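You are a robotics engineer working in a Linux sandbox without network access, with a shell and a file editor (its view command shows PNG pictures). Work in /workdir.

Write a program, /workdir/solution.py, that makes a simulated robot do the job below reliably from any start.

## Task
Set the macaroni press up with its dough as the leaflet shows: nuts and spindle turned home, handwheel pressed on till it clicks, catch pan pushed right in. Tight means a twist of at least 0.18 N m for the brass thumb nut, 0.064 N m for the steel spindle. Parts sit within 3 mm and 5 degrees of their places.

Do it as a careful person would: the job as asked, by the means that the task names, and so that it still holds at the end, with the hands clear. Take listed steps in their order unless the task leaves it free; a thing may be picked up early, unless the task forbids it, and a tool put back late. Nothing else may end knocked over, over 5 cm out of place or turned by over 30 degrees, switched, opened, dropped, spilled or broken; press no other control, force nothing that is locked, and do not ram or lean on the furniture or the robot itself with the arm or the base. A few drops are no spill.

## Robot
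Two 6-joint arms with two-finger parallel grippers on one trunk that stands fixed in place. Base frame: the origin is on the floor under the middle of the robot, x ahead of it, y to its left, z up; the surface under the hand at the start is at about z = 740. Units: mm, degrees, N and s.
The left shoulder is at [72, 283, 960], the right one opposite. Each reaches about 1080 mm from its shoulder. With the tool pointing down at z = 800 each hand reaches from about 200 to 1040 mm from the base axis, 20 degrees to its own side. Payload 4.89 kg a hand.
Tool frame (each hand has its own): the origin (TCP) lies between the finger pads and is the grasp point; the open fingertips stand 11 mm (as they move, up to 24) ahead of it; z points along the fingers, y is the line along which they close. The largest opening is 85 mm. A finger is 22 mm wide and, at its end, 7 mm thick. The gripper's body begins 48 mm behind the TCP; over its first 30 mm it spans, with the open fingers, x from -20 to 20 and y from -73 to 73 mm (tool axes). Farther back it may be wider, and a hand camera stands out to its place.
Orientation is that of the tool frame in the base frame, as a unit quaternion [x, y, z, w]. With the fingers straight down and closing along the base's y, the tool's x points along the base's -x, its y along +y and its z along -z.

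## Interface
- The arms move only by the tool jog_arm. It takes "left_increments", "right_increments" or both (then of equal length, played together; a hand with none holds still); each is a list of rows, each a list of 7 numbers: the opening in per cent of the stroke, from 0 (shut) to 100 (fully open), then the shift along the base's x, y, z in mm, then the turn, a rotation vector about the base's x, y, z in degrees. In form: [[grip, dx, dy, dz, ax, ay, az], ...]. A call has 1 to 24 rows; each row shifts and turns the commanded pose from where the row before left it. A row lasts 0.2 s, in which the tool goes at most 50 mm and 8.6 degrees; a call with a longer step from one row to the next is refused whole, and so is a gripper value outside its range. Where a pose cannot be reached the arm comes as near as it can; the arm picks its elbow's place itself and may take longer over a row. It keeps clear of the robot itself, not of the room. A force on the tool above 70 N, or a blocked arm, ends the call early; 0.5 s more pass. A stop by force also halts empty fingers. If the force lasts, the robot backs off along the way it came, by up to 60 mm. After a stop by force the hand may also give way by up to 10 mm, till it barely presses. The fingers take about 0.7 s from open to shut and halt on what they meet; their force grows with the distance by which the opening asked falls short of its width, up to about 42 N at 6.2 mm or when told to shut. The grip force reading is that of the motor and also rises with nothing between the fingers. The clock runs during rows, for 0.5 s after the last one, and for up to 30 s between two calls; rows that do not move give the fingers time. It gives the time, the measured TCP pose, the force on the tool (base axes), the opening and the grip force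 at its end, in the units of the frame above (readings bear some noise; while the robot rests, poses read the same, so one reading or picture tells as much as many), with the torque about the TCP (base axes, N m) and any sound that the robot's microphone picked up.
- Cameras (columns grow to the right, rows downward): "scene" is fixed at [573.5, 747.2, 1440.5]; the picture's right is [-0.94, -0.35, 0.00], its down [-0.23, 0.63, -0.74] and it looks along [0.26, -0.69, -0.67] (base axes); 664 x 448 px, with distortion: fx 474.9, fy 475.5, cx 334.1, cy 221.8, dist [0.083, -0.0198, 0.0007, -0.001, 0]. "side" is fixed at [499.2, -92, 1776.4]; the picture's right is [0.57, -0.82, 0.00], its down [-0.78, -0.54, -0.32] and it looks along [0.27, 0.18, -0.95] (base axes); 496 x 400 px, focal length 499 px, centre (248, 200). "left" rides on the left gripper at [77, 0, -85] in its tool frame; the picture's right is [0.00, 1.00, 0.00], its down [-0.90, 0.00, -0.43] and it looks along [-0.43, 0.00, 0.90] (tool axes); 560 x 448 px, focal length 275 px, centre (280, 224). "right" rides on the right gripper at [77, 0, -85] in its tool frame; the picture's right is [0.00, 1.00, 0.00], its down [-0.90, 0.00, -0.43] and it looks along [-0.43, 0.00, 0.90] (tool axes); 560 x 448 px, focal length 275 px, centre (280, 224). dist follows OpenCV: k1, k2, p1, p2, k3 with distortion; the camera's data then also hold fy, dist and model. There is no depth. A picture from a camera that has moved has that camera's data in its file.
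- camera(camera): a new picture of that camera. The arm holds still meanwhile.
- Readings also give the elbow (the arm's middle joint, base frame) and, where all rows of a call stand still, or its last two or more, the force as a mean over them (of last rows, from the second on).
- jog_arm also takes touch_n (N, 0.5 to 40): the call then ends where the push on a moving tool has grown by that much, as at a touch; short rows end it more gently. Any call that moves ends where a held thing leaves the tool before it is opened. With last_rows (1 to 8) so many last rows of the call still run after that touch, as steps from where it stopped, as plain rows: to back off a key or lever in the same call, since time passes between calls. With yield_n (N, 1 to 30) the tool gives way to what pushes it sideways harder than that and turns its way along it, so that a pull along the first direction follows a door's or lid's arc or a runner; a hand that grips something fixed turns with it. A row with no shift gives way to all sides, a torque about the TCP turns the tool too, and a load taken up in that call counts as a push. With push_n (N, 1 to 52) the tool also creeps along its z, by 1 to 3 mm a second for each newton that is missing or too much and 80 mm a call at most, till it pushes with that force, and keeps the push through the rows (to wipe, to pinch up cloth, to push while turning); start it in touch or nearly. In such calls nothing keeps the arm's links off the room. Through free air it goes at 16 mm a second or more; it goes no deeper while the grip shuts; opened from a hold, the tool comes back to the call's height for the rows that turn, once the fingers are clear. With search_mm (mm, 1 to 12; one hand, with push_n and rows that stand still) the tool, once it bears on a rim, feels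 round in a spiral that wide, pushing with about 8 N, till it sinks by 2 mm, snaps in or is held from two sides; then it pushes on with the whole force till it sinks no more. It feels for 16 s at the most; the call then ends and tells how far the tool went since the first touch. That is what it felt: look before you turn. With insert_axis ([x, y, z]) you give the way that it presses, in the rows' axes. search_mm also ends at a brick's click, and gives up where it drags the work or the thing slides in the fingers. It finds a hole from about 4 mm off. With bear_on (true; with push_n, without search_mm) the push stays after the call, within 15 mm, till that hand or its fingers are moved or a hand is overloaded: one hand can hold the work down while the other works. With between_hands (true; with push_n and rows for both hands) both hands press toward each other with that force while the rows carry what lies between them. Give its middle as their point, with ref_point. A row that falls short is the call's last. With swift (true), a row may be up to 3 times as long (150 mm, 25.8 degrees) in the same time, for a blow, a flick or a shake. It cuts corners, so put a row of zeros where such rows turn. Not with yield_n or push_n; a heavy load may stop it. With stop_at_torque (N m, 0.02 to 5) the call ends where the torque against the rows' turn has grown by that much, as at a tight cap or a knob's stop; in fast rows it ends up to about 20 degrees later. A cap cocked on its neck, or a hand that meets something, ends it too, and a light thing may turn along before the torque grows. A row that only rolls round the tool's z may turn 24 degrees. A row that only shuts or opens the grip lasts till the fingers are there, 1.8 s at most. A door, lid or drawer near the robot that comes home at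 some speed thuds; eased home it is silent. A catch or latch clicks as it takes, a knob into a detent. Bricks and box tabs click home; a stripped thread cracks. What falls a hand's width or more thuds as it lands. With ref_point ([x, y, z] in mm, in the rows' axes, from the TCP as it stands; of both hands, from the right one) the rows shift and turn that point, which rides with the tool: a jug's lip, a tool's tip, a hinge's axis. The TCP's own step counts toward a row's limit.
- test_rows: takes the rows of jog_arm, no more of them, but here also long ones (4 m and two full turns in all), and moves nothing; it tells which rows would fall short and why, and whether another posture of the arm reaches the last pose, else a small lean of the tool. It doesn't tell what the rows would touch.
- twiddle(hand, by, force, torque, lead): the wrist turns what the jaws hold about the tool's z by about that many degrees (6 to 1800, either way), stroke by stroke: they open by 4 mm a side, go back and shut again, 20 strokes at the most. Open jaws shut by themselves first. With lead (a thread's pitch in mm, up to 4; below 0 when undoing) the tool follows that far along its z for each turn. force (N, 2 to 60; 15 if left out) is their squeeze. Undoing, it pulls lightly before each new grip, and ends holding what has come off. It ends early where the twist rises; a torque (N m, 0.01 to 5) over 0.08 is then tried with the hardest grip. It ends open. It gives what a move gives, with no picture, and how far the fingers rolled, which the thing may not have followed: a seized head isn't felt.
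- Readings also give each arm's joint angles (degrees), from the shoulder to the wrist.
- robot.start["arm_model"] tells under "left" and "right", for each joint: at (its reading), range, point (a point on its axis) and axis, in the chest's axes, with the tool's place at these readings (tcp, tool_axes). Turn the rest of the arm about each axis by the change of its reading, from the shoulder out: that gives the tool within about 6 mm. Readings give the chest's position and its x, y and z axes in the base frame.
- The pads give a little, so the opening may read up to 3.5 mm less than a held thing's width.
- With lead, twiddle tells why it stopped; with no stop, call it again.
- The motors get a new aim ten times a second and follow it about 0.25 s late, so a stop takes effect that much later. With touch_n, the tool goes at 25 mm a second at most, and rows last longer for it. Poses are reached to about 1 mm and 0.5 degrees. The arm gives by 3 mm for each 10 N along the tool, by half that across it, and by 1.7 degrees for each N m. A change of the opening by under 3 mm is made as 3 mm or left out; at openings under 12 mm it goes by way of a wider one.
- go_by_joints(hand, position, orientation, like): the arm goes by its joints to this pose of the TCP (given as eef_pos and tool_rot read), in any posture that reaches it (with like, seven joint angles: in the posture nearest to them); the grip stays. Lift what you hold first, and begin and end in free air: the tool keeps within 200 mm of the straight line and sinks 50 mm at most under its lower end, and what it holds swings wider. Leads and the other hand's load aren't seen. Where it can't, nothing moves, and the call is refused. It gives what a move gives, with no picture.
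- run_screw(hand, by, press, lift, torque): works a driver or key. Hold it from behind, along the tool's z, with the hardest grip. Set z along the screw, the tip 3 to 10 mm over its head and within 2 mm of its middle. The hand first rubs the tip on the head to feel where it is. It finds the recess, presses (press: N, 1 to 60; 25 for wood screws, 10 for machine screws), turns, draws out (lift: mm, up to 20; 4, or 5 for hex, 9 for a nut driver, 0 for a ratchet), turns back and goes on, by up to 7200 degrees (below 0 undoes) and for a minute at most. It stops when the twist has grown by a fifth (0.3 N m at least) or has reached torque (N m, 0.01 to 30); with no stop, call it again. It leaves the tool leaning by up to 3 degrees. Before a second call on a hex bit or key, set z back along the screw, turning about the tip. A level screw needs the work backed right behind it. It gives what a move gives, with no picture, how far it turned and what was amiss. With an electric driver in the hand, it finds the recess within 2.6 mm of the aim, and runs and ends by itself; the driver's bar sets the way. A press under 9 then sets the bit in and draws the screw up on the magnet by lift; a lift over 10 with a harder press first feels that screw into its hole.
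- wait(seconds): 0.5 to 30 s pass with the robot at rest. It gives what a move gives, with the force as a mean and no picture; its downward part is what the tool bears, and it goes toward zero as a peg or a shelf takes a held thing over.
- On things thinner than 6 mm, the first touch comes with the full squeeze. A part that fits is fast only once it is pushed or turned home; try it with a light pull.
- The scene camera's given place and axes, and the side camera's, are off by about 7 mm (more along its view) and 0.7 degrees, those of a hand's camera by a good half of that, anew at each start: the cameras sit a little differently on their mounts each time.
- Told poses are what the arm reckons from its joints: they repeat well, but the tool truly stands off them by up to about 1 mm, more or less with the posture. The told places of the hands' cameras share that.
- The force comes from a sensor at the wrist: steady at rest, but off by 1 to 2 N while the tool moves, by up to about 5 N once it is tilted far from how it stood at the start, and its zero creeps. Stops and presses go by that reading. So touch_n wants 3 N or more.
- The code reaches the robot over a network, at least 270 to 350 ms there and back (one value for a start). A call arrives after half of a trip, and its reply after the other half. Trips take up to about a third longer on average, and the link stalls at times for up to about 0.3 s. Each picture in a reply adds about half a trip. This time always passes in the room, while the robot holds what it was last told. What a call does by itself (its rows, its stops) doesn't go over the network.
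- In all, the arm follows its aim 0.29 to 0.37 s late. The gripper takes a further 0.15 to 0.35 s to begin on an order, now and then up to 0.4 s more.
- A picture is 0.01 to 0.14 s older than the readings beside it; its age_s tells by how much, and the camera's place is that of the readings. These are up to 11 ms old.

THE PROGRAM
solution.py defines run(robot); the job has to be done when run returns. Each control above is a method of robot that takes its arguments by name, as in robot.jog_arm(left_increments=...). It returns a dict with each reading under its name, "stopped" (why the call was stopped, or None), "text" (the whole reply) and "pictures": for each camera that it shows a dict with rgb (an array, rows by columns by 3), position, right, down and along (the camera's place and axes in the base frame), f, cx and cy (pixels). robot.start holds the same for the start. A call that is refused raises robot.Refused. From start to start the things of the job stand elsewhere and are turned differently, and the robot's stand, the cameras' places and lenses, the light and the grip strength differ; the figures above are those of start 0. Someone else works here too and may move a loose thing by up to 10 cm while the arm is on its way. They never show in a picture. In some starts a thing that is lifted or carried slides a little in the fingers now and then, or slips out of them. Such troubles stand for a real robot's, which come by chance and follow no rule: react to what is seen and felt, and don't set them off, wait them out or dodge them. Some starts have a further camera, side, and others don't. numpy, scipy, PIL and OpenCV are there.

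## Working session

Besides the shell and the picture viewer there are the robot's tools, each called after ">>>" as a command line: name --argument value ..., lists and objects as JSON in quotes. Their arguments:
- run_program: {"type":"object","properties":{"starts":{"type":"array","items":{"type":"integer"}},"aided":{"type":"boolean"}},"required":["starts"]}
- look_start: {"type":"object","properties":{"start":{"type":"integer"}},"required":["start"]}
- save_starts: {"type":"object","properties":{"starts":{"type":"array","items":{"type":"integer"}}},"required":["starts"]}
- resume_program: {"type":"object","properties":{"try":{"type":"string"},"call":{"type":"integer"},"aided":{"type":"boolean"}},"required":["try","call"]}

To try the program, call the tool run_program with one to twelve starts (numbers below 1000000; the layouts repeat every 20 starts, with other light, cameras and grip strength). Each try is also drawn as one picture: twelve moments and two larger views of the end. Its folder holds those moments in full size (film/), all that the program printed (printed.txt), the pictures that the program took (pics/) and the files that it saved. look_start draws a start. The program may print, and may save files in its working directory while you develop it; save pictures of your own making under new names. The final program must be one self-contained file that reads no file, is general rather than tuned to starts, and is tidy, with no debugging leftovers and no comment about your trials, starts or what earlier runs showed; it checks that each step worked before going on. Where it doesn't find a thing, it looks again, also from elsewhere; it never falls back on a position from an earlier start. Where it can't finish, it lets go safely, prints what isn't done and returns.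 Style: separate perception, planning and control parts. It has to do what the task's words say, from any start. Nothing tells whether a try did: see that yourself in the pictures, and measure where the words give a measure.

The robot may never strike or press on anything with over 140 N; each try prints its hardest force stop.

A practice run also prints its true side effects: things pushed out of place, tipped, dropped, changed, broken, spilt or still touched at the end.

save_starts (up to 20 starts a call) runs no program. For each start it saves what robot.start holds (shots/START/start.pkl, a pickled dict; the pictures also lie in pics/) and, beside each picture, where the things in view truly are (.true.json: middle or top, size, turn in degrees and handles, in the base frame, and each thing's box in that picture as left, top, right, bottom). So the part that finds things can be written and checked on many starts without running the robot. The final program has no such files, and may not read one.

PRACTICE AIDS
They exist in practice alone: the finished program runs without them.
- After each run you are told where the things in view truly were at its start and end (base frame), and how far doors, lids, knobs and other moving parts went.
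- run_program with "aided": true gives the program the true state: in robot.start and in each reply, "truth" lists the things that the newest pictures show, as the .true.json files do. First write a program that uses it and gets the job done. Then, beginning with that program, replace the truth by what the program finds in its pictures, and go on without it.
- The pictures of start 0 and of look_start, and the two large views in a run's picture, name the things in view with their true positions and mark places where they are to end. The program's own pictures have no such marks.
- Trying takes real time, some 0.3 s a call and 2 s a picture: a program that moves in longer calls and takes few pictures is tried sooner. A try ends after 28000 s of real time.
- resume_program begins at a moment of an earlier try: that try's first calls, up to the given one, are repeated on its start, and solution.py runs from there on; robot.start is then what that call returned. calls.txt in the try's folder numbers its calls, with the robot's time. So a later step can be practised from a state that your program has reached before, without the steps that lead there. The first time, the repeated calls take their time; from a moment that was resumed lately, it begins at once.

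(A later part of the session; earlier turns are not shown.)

```bash
cd /workdir && cat src/d_control.py
```

```text
# ======================================================================================
# Control
# ======================================================================================

OPEN = 85.0
PINCH = 43.8  # the opening at which the fingers hold the dough with some 2 N, well under what dents it
SEATED = 4.5  # a part that a picture shows no higher than this over its seat has gone in
ATTEMPTS = 14


class Setback(Exception):
    """A step went wrong; another attempt may put it right."""


def steps_through(poses):
    return [np.r_[b.p - a.p, turn_between(a.R, b.R)] for a, b in zip(poses, poses[1:])]


def eased_steps(start, end, pace, roll=0.0):
    """Rows of a straight move that begins and ends at half its pace (mm a row)."""
    angle = abs(roll) + np.linalg.norm(turn_between(start.R, end.R @ turn(-UP * roll)))
    length = max(np.linalg.norm(end.p - start.p) / pace, angle / 8.3)
    if length < 0.003:
        return []
    count = int(np.ceil(length))
    shares = np.r_[0, (np.arange(count) + 0.5) / count, 1] if length > 0.3 else [0, 1]
    return steps_through([between(start, end, roll, share) for share in shares])


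def pause(rows):
    return [np.zeros(6)] * rows


class Arm:
    """The moves and readings of one arm."""

    def __init__(self, robot, side, scene):
        self.robot, self.side, self.scene = robot, side, scene
        self.outward = 1 if side == "left" else -1
        self.chain, self.camera = Chain(robot.start, side), Camera()
        self.opening, self.grasp, self.sounds = OPEN, None, ""
        self.offset = told_tool_pose(robot.start["pictures"][side]).p - robot.start[side + "_eef_pos"]
        self._take(robot.start)

    def _take(self, reply):
        self.reply = reply
        self.pose = Pose(self.read("eef_pos") + self.offset, Rotation.from_quat(self.read("tool_rot")).as_matrix())
        self.sounds += str(reply.get("heard") or "")

    def read(self, name):
        return np.array(self.reply[f"{self.side}_{name}"], float)

    @property
    def roll(self):
        return self.chain.sense * self.read("joint angles")[6]

    def look(self):
        picture = self.robot.camera(camera=self.side)["pictures"][self.side]
        return View(picture, self.camera, self.read("gripper_width"))

    def jog(self, steps, **options):
        """Runs rows of shift and turn; tells why they were stopped, if they were."""
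        for first in range(0, len(steps), 24):
            rows = [[100 * self.opening / OPEN, *map(float, step)] for step in steps[first:first + 24]]
            self._take(self.robot.jog_arm(**{self.side + "_increments": rows}, **options))
            if self.reply["stopped"]:
                return self.reply["stopped"]
        return None

    def move(self, steps):
        stopped = self.jog(steps)
        if stopped:
            raise Setback(stopped)

    def set_fingers(self, opening):
        self.opening = float(np.clip(opening, 0, OPEN))
        self.move(pause(1))

    def glide(self, pose, pace=20):
        self.move(eased_steps(self.pose, pose, pace) + pause(2))

    def travel(self, pose):
        """Goes up, across and down to a pose."""
        posture = self.chain.posture(pose)
        if posture is None:
            raise Setback("a pose is out of reach")
        roll = posture[0] - self.roll
        hand = self.grasp.load if self.grasp else hand_spheres(max(self.opening, self.read("gripper_width")))
        rise, fall = plan_route(self.scene, self.chain, self.pose, pose, roll, hand)
        pace = 30 if self.grasp else 45
        self.move(eased_steps(self.pose, rise, pace) + eased_steps(rise, fall, pace, roll)
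                  + eased_steps(fall, pose, 22) + pause(2))

    def creep(self, pose, pace=2.0, touch=5.0):
        """Goes toward a pose until something is touched; gives the way that is left."""
        start = self.pose
        angle = np.linalg.norm(turn_between(start.R, pose.R))
        count = int(max(np.linalg.norm(pose.p - start.p) / pace, angle / 2)) + 1
        if not self.jog(steps_through([between(start, pose, 0, i / count) for i in range(count + 1)]), touch_n=touch):
            self.jog(pause(2))
        return (pose.p - self.pose.p) @ unit(pose.p - start.p)

    def grip_force(self):
        """The middle one of three readings at rest."""
        forces = []
        for _ in range(3):
            self.jog(pause(1))
            forces.append(self.read("finger_force"))
        return np.median(forces)

    def loaded(self):
        """Whether anything is between the fingers, be they shut or only drawn up to the dough."""
        if self.opening:
            return self.read("finger_force") > 1 or self.grip_force() > 0.35
        return self.read("gripper_width") > 5

    def holds(self, grip):
        return self.loaded() and (self.opening > 0 or abs(self.read("gripper_width") - grip.width) < 4.5)

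    def park(self):
        self.opening = OPEN
        self.travel(Pose([430, self.outward * 420, 1040], pointing_down()))


class Screwing:
    """Turns a held nut or spindle home, stroke by stroke."""

    FIRST, LAST, UTMOST = -165.0, 135.0, 166.0  # the wrist's roll: a stroke's ends, and its limit in tightening

    def __init__(self, arm, seat):
        self.arm, self.thread, self.grip = arm, seat.thread, arm.grasp.grip
        self.home = arm.scene.stand(seat.pose.p)
        self.height = (arm.pose @ arm.grasp.hold.inverse()).p[2] - self.home[2]
        self.zero = 0.0

    @property
    def twist(self):
        return self.arm.read("moment")[2] - self.zero

    def _rows(self, angle, size, pitch):
        count = int(np.ceil(abs(angle) / size))
        return [np.r_[-UP * pitch * angle / count / 360, self.arm.pose.axis * angle / count]] * count if count else []

    def _turn(self, rows, **options):
        before = self.arm.roll
        stopped = self.arm.jog(rows, **options)
        self.height -= (self.arm.roll - before) / 360 * self.thread.pitch
        if not self.arm.holds(self.grip):
            raise Setback("it left the fingers while it was turned")
        return stopped

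    def catch(self):
        """The first stroke, about the thread's own axis and under a light push; the part has to sink with it."""
        arm, start, height = self.arm, self.arm.pose, self.height
        axis = (start @ arm.grasp.hold.inverse()).p
        poses = [Pose(axis, turn(-UP * angle)) @ start.shifted(-axis) for angle in np.arange(0, self.LAST - arm.roll, 8)]
        self._turn(steps_through(poses) + pause(1), push_n=5, stop_at_torque=2 * self.thread.torque)
        if start.p[2] - arm.pose.p[2] < 0.7 * (height - self.height) - 0.8:
            raise Setback("the thread does not catch")

    def regrip(self):
        arm, grip = self.arm, self.grip
        pose = Pose(self.home + UP * (max(self.height, 0) + grip.level), pointing_down(arm.pose.yaw + 180))
        back = (arm.roll - self.FIRST + 4) // grip.spins.step * grip.spins.step
        arm.set_fingers(grip.width + 14)
        count = int(np.ceil(back / 23))
        arm.move(eased_steps(arm.pose, pose, 10) + [np.r_[0, 0, 0, UP * back / max(count, 1)]] * count + pause(2))
        self.zero = arm.read("moment")[2]
        arm.set_fingers(0)

    def stroke(self):
        """Turns on, briskly while home is still far; tells whether the twist has risen."""
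        pitch, angle = self.thread.pitch, self.LAST - self.arm.roll
        brisk = np.clip((self.height - 1.2) / pitch * 360, 0, angle)
        return self._turn(self._rows(brisk, 20, pitch) + self._rows(angle - brisk, 6, pitch), stop_at_torque=self.thread.snug)

    def tighten(self):
        """Turns on in small steps until the twist that stays at rest is high enough."""
        for _ in range(24):
            if self.arm.roll > self.UTMOST:
                break
            self._turn(self._rows(self.thread.step, self.thread.step, self.thread.pitch) + pause(2))
            if self.twist >= self.thread.torque:
                return True
        return False

    def drive(self):
        for _ in range(int(max(self.height, 0) / self.thread.pitch * 1.2) + 6):
            self.regrip()
            if self.stroke() and self.tighten():
                if abs(self.height) > 3.5:
                    raise Setback("it is tight, but not at the end of its thread")
                return
        raise Setback("it does not get tight")


class Job:
    def __init__(self, robot):
        self.robot, self.scene = robot, Scene()
        self.left, self.right = self.arms = [Arm(robot, side, self.scene) for side in ("left", "right")]
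        self.busy = self.left  # the arm that is over the table
        self.fitters = {}  # for each seat whose part has been taken, the arm that puts it in

    def use(self, arm):
        if self.busy is not arm:
            self.busy.park()
        self.busy = arm
        return arm

    def view_from(self, arm, position, yaw=0.0, lean=0.0):
        if not arm.grasp:
            arm.opening = OPEN
        hand = arm.grasp.load if arm.grasp else hand_spheres(OPEN + 10)
        arm.travel(plan_look(self.scene, arm.chain, position, yaw, lean, hand))
        return arm.look()

    # ---- finding things

    def stand_in(self, view):
        found = search([view], STAND, lattice(np.arange(400, 950, 6), np.arange(-350, 350, 6), [TABLE]))
        return found[0].pose if found and found[0].score > 0.4 else None

    def find_stand(self, arm):
        for x, y in ((700, 0), (600, 120), (780, -120), (520, -120), (800, 150)):
            self.scene.stand = self.stand_in(self.view_from(arm, [x, y * arm.outward, 1045])) or self.scene.stand
            if self.scene.stand:
                return
        raise Setback("the stand is not to be seen")

    def calibrate(self, arm):
        views = []
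        for yaw, lean, ahead, z in ((-60, 0, 30, 1000), (0, -12, 70, 1030), (60, 0, 30, 1000)):
            position = self.scene.stand.p * [1, 1, 0] + turn(UP * yaw * arm.outward) @ [ahead, 0, z]
            views.append(self.view_from(arm, position, yaw * arm.outward, lean))
        arm.camera.mount = NOMINAL_MOUNT
        self.scene.stand, support = calibrate(arm.camera, views, self.stand_in(views[1]) or self.scene.stand)
        if support < 0.5:
            self.scene.stand = None
            raise Setback("the stand does not look as it should")

    def follow_stand(self, arm, view):
        """Brings the stand's pose up to date."""
        covers = self.scene.press()[1:]
        if arm.grasp:
            covers.append((arm.grasp.part.shape, view.tool @ arm.grasp.hold.inverse()))
        guess = Pose([*self.scene.stand.p[:2], TABLE], turn(UP * self.scene.stand.yaw))
        pose, support = fit([view], STAND.shape, guess, six([2, 2, 0.5], [0.02, 0.02, 1]), (5, 3, 2, 1.5, 1.5), covers)
        if support < 0.35:
            self.scene.stand = self.stand_in(view) or self.scene.stand
            raise Setback("the stand is not where it was")
        self.scene.stand = pose

    def survey(self, arm, parts, wide=False):
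        """Looks over an arm's side of the table for parts."""
        scene = self.scene
        x, y = scene.stand.p[:2]
        spots = [(-50, 330, 1045), (110, 300, 1045), (30, 170, 1045)]
        spots += [(150, 90, 1000), (-110, 60, 1000), (-130, 280, 960), (60, 430, 960)] * wide
        views = [self.view_from(arm, [min(x + ahead, 850), y + aside * arm.outward, z]) for ahead, aside, z in spots]
        scene.views = [view for view in scene.views if view.camera is not arm.camera] + views
        if not scene.leaflet:
            found = search(views, LEAFLET, lattice(np.arange(x + 90, 1100, 5), np.arange(-300, 400, 5), [TABLE]))
            scene.leaflet = found[0].pose if found and found[0].score > SEEN else None
        cells = scene.cells(np.arange(330, FARTHEST, 3), y + arm.outward * np.arange(-60 * wide, 560 + 80 * wide, 3))
        for part in parts:
            earlier = [seen for seen in scene.loose if seen.part is part and (seen.middle[1] - y) * arm.outward > 0]
            missing = sum(seat.part is part for seat in self.undone())
            found = search(views, part, cells, [*part.rests, *part.fallen * wide], 30, earlier)
            found = sorted(map(scene.doubted, filter(scene.admits, found)), key=lambda seen: -seen.score)[:missing]
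            if len(found) == missing:
                scene.forget(*(seen for seen in earlier if seen.score < SURE or found[-1].score > SURE))
            for seen in found:
                if all(other.part is part or seen.score > other.score or np.linalg.norm(other.middle - seen.middle) > 22
                       for other in scene.loose):
                    scene.note(seen)

    def known(self, part):
        return best_of(seen for seen in self.scene.loose if seen.part is part)

    def fitter(self, seat):
        """The arm that puts a part in: that of the part's side, unless only the other reaches the seat."""
        seen = self.known(seat.part)
        arms = sorted(self.arms, key=lambda arm: arm.outward * (self.scene.stand.p[1] - seen.middle[1]))
        hover = self.scene.stand(seat.pose.p) + UP * (seat.rest + seat.hover + seat.part.grip.level + 6)
        return next((arm for arm in arms if arm.chain.reaches(hover)), arms[0])

    def fetcher(self, seen, fitter):
        """The fitter if it reaches a part well, else the arm whose shoulder is nearer."""
        if fitter.chain.reaches(np.r_[seen.middle[:2], 900]):
            return fitter
        return min(self.arms, key=lambda arm: np.linalg.norm(arm.chain.points[0] - seen.middle))

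    def locate(self, part):
        """A sighting of a part; where there is none, each side of the table is looked over again."""
        for arm in sorted(self.arms, key=lambda arm: arm is not self.busy):
            if not self.known(part) or self.known(part).score < SEEN:
                self.survey(self.use(arm), [part], wide=True)
        if not self.known(part):
            raise Setback("it is not to be seen")
        return self.known(part)

    def views_round(self, arm, aim, yaw, back=0):
        """Two views of a place, with the tool turned to either side and drawn back toward its camera."""
        return [self.view_from(arm, aim - turn(UP * yaw)[:, 0] * back, yaw)
                for yaw in sorted((-yaw, yaw), key=lambda yaw: abs(yaw + arm.roll))]

    def look_closely(self, arm, seen):
        """Two views from near by, four where there is doubt, and the sighting that they bear out."""
        scene, part = self.scene, seen.part
        for _ in range(3):
            aim = np.r_[seen.pose([0, -20 * (part is PAN), part.height / 2])[:2], 865 + max(part.height, 55) / 2]
            views = self.views_round(arm, aim, 40)
            scene.forget(seen)
            areas = [scene.cells_round(aim, reach) for reach in (70 if part in (PAN, SPINDLE) else 40, 150)]
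            found = recognise(views, part, areas, scene.admits)
            if not found or (np.linalg.norm(found.middle - seen.middle) < 30 and (found.score < SURE or found.pose.tilt > 2)):
< truncated lines 319-348 >
...n, by way of the table if need be; gives that arm."""
        for _ in range(7):
            seen = self.locate(seat.part)
            fitter = self.fitter(seat)
            arm = self.use(self.fetcher(seen, fitter))
            if self.take(arm, seen) and arm is fitter:
                self.fitters[seat], arm.sounds = arm, ""
                return arm
            self.put_down(arm, fitter)
        raise Setback("it cannot be stood upright")

    def take(self, arm, seen):
        """Picks a part up; tells whether it is held fit for putting in."""
        scene, part = self.scene, seen.part
        views, seen = self.look_closely(arm, seen)
        cost, grasp = plan_pan_grasp(scene, arm.chain, seen) if part is PAN and seen.pose.tilt < 45 else (np.inf, None)
        by_handle = cost < 12 and scene.visit_cost(arm.chain, grasp.tool, grasp.hand, seen) < 2
        if not by_handle:
            cost, grasp = plan_grasp(scene, arm.chain, seen)
        if cost > 12:
            raise Setback("there is no room to take it")
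        scene.misses.append(grasp.tool)
        arm.opening = grasp.opening
        arm.travel(grasp.tool.shifted(-grasp.tool.axis * STANDOFF))
        views.append(arm.look())
        if fit(views[-1:], part.shape, seen.pose, six(1.5, 2), (4, 3, 2, 1.5))[1] < 0.35:
            raise Setback("it was moved")
        grasp.tool = grasp.tool.shifted(refine(views, part, seen.pose, six([1, 1, 0.3], 0.1), (3, 2, 1.5)).middle - seen.middle)
        if arm.creep(grasp.tool, 4) > 3.5:
            raise Setback("the fingers met something")
        grasp.hold = grasp.hold @ Pose(grasp.tool.inverse()(arm.pose.p) * [1, 0, 1])
        self.grip(arm, grasp)
        scene.forget(seen)
        scene.misses.clear()
        arm.glide(arm.pose.shifted(UP * (45 if part is SPINDLE else 25)), 10)
        if not arm.holds(grasp.grip):
            raise Setback("it slipped out")
        return by_handle if part is PAN else not grasp.lean and seen.pose.tilt < 8

    def grip(self, arm, grasp):
        if grasp.part is DOUGH:
            self.pinch(arm)
        else:
            arm.set_fingers(0)
        if not arm.holds(grasp.grip):
            raise Setback("the fingers missed it")
        arm.grasp = grasp

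    def pinch(self, arm):
        """Draws the fingers up to the dough. Where it gives way too easily, it is later taken across that line."""
        arm.opening = PINCH - 1.5 * self.scene.dented(arm.pose)
        arm.jog(pause(1))
        if 0.35 < arm.grip_force() < 1.3:
            self.scene.dents.append(arm.pose.R[:, 1])
            raise Setback("it gives way in the fingers")

    def check_hold(self, arm, view):
        grasp = arm.grasp
        expected = grasp.hold.inverse()
        squeeze = (arm.read("gripper_width") + 2.2) / 48 if grasp.part is DOUGH else 1
        pose, support = held_pose(view, grasp.part, expected, expected(grasp.grip.middle), squeeze)
        if not arm.holds(grasp.grip):
            raise Setback("it slipped out")
        if support > 0.4:
            grasp.hold = pose.inverse()

    def let_go(self, arm, width, rise=45):
        arm.grasp = None
        arm.set_fingers(width + 14)
        arm.glide(arm.pose.shifted(-arm.pose.axis * rise), 12)

    def put_down(self, arm, next_arm):
        """Sets the held part down on a free spot, as nearly upright as it can."""
        grasp, part = arm.grasp, arm.grasp.part
        in_holder = part is SPINDLE and not grasp.lays
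        if in_holder:
            self.find_holder(arm)
        cost, spot = plan_put_down(self.scene, arm.chain, grasp, next_arm.chain)
        if cost > 12:
            raise Setback("there is no room to put it down")
        above = spot.shifted(UP * (46 if in_holder else 30))
        arm.travel(above @ grasp.hold)
        self.check_hold(arm, arm.look())
        arm.glide(above.shifted(-UP * 6) @ grasp.hold, 10)
        goal = spot.shifted(-UP * (1 if part is DOUGH else 3)) @ grasp.hold
        if arm.creep(goal, touch=3) > 22 and in_holder:
            arm.jog(pause(3), push_n=8, search_mm=10, insert_axis=[0, 0, -1])
            if arm.creep(Pose([*arm.pose.p[:2], goal.p[2]], arm.pose.R)) > 22:
                raise Setback("it does not go into its holder")
        self.scene.note(Sighting(part, spot, GUESSED))
        if part is DOUGH:
            self.scene.dents.clear()
        self.let_go(arm, grasp.grip.width + 6 if spot.tilt < 1 or grasp.lays else OPEN)

    def free_hand(self, in_place):
        """Puts down what is still held (in place, or if it is stuck: on what is under it), opens and rises."""
        arm = self.busy
        arm.jog(pause(2))
        if arm.grasp and arm.loaded():
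            if not in_place and arm.creep(arm.pose.shifted(UP * min(40, HIGHEST - arm.pose.p[2])), 4, 12) < 10:
                self.put_down(arm, arm)
                return
            arm.creep(Pose([*arm.pose.p[:2], TABLE], arm.pose.R), 4, 3)
        if arm.grasp:
            self.scene.note(Sighting(arm.grasp.part, Pose([*arm.pose.p[:2], BOARD]), GUESSED))
        arm.grasp = None
        if arm.pose.p[2] < HIGHEST - 30:
            arm.set_fingers(max(arm.opening, arm.read("gripper_width") + 12))
            arm.creep(arm.pose.shifted(-arm.pose.axis * 30), 4, 12)

    # ---- putting the press together

    def bring(self, arm, seat):
        """Carries the held part to just over its seat and lines it up; gives where it is to be lowered to."""
        scene, grasp = self.scene, arm.grasp
        place = plan_seating(scene, arm.chain, grasp, seat)[1]
        if place is None:
            raise Setback("its place is out of reach")
        for height in sorted({max(seat.hover, OVER_POSTS - place.p[2]), seat.hover}, reverse=True):
            over = arm.chain.within_reach(scene.stand @ place.shifted(UP * height) @ grasp.hold)
            if np.linalg.norm((arm.pose.p - over.p)[:2]) < 60 and np.linalg.norm(turn_between(arm.pose.R, over.R)) < 20:
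                arm.glide(over, 15)
            else:
                arm.travel(over)
            view = arm.look()
            self.check_hold(arm, view)
            self.follow_stand(arm, view)
        arm.glide(scene.stand @ place.shifted(UP * (seat.hover - 2)) @ grasp.hold, 10)
        return scene.stand @ place @ grasp.hold

    def lower(self, arm, seat, tool):
        """Lowers the held part until it bears, feeling round if it stands on a rim; tells whether it went in."""
        if seat.part is DOUGH:
            arm.creep(tool, touch=3)
        else:
            arm.creep(tool.shifted(-UP * (3 if seat.thread else 1)))
            if arm.pose.p[2] - tool.p[2] > seat.leeway:
                arm.jog(pause(3), push_n=10, search_mm=4, insert_axis=[0, 0, -1])
        if not arm.holds(arm.grasp.grip):
            raise Setback("it slipped out")
        return arm.pose.p[2] - tool.p[2] < seat.leeway

    def take_in_place(self, arm, seat, height):
        """Takes hold of a part that stands in line over its seat; gives where it is to be lowered to."""
        scene = self.scene
        grasp = next(grasps(Sighting(seat.part, scene.stand @ seat.pose, GUESSED), seat.part.grip, [0]))[1]
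        place = plan_seating(scene, arm.chain, grasp, seat)[1]
        if place is None:
            raise Setback("its place is out of reach")
        tool = scene.stand @ place @ grasp.hold
        arm.opening = grasp.opening
        arm.travel(tool.shifted(UP * (height - seat.rest + 25)))
        if arm.creep(tool.shifted(UP * (height - seat.rest))) > 3.5:
            raise Setback("the fingers met something")
        self.grip(arm, grasp)
        return tool

    def fasten(self, arm, seat, caught):
        """Screws or presses the lowered part home, if it is one that needs it, and lets go of it."""
        width = arm.grasp.grip.width
        if seat.thread:
            screwing = Screwing(arm, seat)
            if not caught:
                screwing.catch()
            arm.grasp = None
            screwing.drive()
        if seat.part is HANDWHEEL:
            for force in (18, 27, 36, 45):
                if "snap" not in arm.sounds:
                    arm.jog(pause(6), push_n=force)
            if "snap" not in arm.sounds:
                raise Setback("it does not click")
        self.let_go(arm, width, 25)

    def height_over(self, seat):
        """Looks, from up to three sides, how high a part stands over its seat; infinite if it is not there."""
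        scene, arm, height = self.scene, self.use(self.fitters[seat]), np.inf
        for yaw in (wrap(arm.pose.yaw + 180), -35, 35):
            if height > SEATED:
                view = self.view_from(arm, scene.stand(seat.pose.p) + UP * (seat.part.height + 45), yaw)
                self.follow_stand(arm, view)
                height = min(height, height_over_seat(view, seat, scene.stand, scene.press()))
        return height

    def put_in(self, seat):
        """Puts a part in, going on from where an earlier attempt has left it."""
        height = self.height_over(seat) if seat in self.fitters else np.inf
        if height == np.inf:
            arm = self.fetch(seat)
            if not any(self.lower(arm, seat, self.bring(arm, seat)) for _ in range(3)):
                raise Setback("it does not go in")
            self.fasten(arm, seat, caught=False)
        elif height > SEATED or seat.fast:
            arm = self.fitters[seat]
            tool = self.take_in_place(arm, seat, height)
            if height > seat.rest + seat.leeway and not self.lower(arm, seat, tool):
                raise Setback("it does not go in")
            self.fasten(arm, seat, caught=height < seat.rest - 2)
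        if not seat.fast and self.height_over(seat) > SEATED:
            self.scene.note(Sighting(seat.part, self.scene.stand @ seat.pose, GUESSED))
            raise Setback("it does not sit in its place")
        self.scene.settle(seat)

    def pan_pose(self):
        """Looks where the pan lies between the rails, in the stand's frame; None if it does not."""
        scene, arm = self.scene, self.use(self.fitters[PAN_HOME])
        inward = scene.stand.R[:, 1]
        yaw = np.degrees(np.arctan2(inward[1], inward[0]))
        views = [self.view_from(arm, scene.stand.p - inward * 60 + UP * 260, wrap(yaw + side)) for side in (-30, 30)]
        self.follow_stand(arm, views[-1])
        pose = pan_between_rails(views, scene.stand, scene.press())
        if pose:
            scene.loose = [seen for seen in scene.loose if seen.part is not PAN]
        return pose

    def lay_pan(self):
        """Leads the pan's nose under the deck and sets it down between the rails, unless it is there; gives its pose."""
        laid = self.pan_pose() if PAN_HOME in self.fitters else None
        if laid:
            return laid
        scene, arm = self.scene, self.fetch(PAN_HOME)
        grasp = arm.grasp
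        entry = plan_pan_entry(scene, arm.chain, grasp)[1]
        if entry is None:
            raise Setback("its place is out of reach")
        arm.travel(arm.chain.within_reach(scene.stand @ entry.shifted(UP * (PAN_HOVER + 40)) @ grasp.hold))
        view = arm.look()
        self.check_hold(arm, view)
        self.follow_stand(arm, view)
        arm.glide(scene.stand @ entry.shifted(UP * PAN_HOVER) @ grasp.hold, 10)
        for pose in (entry, PAN_LAID.shifted(UP * PAN_LIFT)):
            if arm.creep(scene.stand @ pose @ grasp.hold, 3) > 4:
                raise Setback("it meets the press")
        arm.creep(scene.stand @ PAN_LAID.shifted(-UP * 2) @ grasp.hold, 1.5, 4)
        arm.grasp = None
        arm.set_fingers(grasp.opening)
        arm.glide(arm.pose.shifted(UP * 40), 10)
        laid = self.pan_pose()
        if not laid:
            scene.note(Sighting(PAN, scene.stand @ PAN_LAID, GUESSED))
            raise Setback("it does not lie between the rails")
        return laid

    def push_pan(self):
        scene = self.scene
        way = 10 - self.lay_pan().p[1]
        plans = [(*plan_pan_push(scene, arm.chain, way), arm) for arm in self.arms]
        cost, home, arm = min(plans, key=lambda plan: plan[0] + 0.1 * (plan[2] is not self.busy))
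        if cost > 12:
            raise Setback("there is no room to push it")
        inward = scene.stand.R[:, 1]
        self.fitters[PAN_HOME] = self.use(arm)
        arm.set_fingers(0)
        arm.travel(home.shifted(UP * 35 - inward * way))
        if arm.creep(home.shifted(-inward * way), 3) > 3:
            raise Setback("the fingers met something")
        if arm.creep(home.shifted(inward * 5), 2, 6) > 7.5:
            arm.creep(home.shifted(inward * 5), 1, 12)
        arm.glide(arm.pose.shifted(-inward * 15), 8)
        arm.glide(arm.pose.shifted(UP * 50), 12)
        pose = self.pan_pose()
        if not pose or pose.p[1] < -1.5:
            raise Setback("it is not right in")
        scene.settle(PAN_HOME)

    # ---- the whole job

    def get_to_know(self, arm, parts):
        self.use(arm)
        if not self.scene.stand:
            self.find_stand(arm)
        self.calibrate(arm)
        self.survey(arm, parts)

    def tried(self, name, step, *arguments):
        """Tells whether a step went through; prints the trouble if it did not."""
        try:
            step(*arguments)
        except (Setback, self.robot.Refused) as trouble:
            print(f"{name}: {trouble}")
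            return False
        return True

    def attempt(self, name, step, *arguments):
        """Repeats a step until it goes through, each time with an empty hand and now and then a fresh look round."""
        for count in range(1, ATTEMPTS + 1):
            if self.tried(name, step, *arguments):
                print(f"{name}: done")
                return
            if not any(self.tried(name, self.free_hand, in_place) for in_place in (False, False, True)):
                break
            if count % 2 == 0 and self.scene.stand:
                self.tried(name, self.survey, self.busy, list(dict.fromkeys(seat.part for seat in self.undone())))
        raise Setback(f"{name}: given up")

    def undone(self):
        return [seat for seat in [*SEATS, PAN_HOME] if seat not in self.scene.seated]

    def assemble(self):
        self.attempt("right side", self.get_to_know, self.right, [BRIDGE, NUT, SPINDLE, HANDWHEEL])
        self.attempt("left side", self.get_to_know, self.left, [DIE, BARREL, DOUGH, PLUNGER, PAN])
        self.attempt("pan found", self.locate, PAN)
        pan_turn = plan_pan_turn(self.scene, self.fitter(PAN_HOME).chain, self.known(PAN))
        for count, seat in enumerate(SEATS):
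            if count == pan_turn:
                self.attempt("pan laid ready", self.lay_pan)
            self.attempt(seat.part.name, self.put_in, seat)
        self.attempt("pan", self.push_pan)


def run(robot):
    job = Job(robot)
    if not job.tried("press", job.assemble):
        print("Not in place:", ", ".join(seat.part.name for seat in job.undone()))
    job.tried("hands clear", job.busy.park)
```

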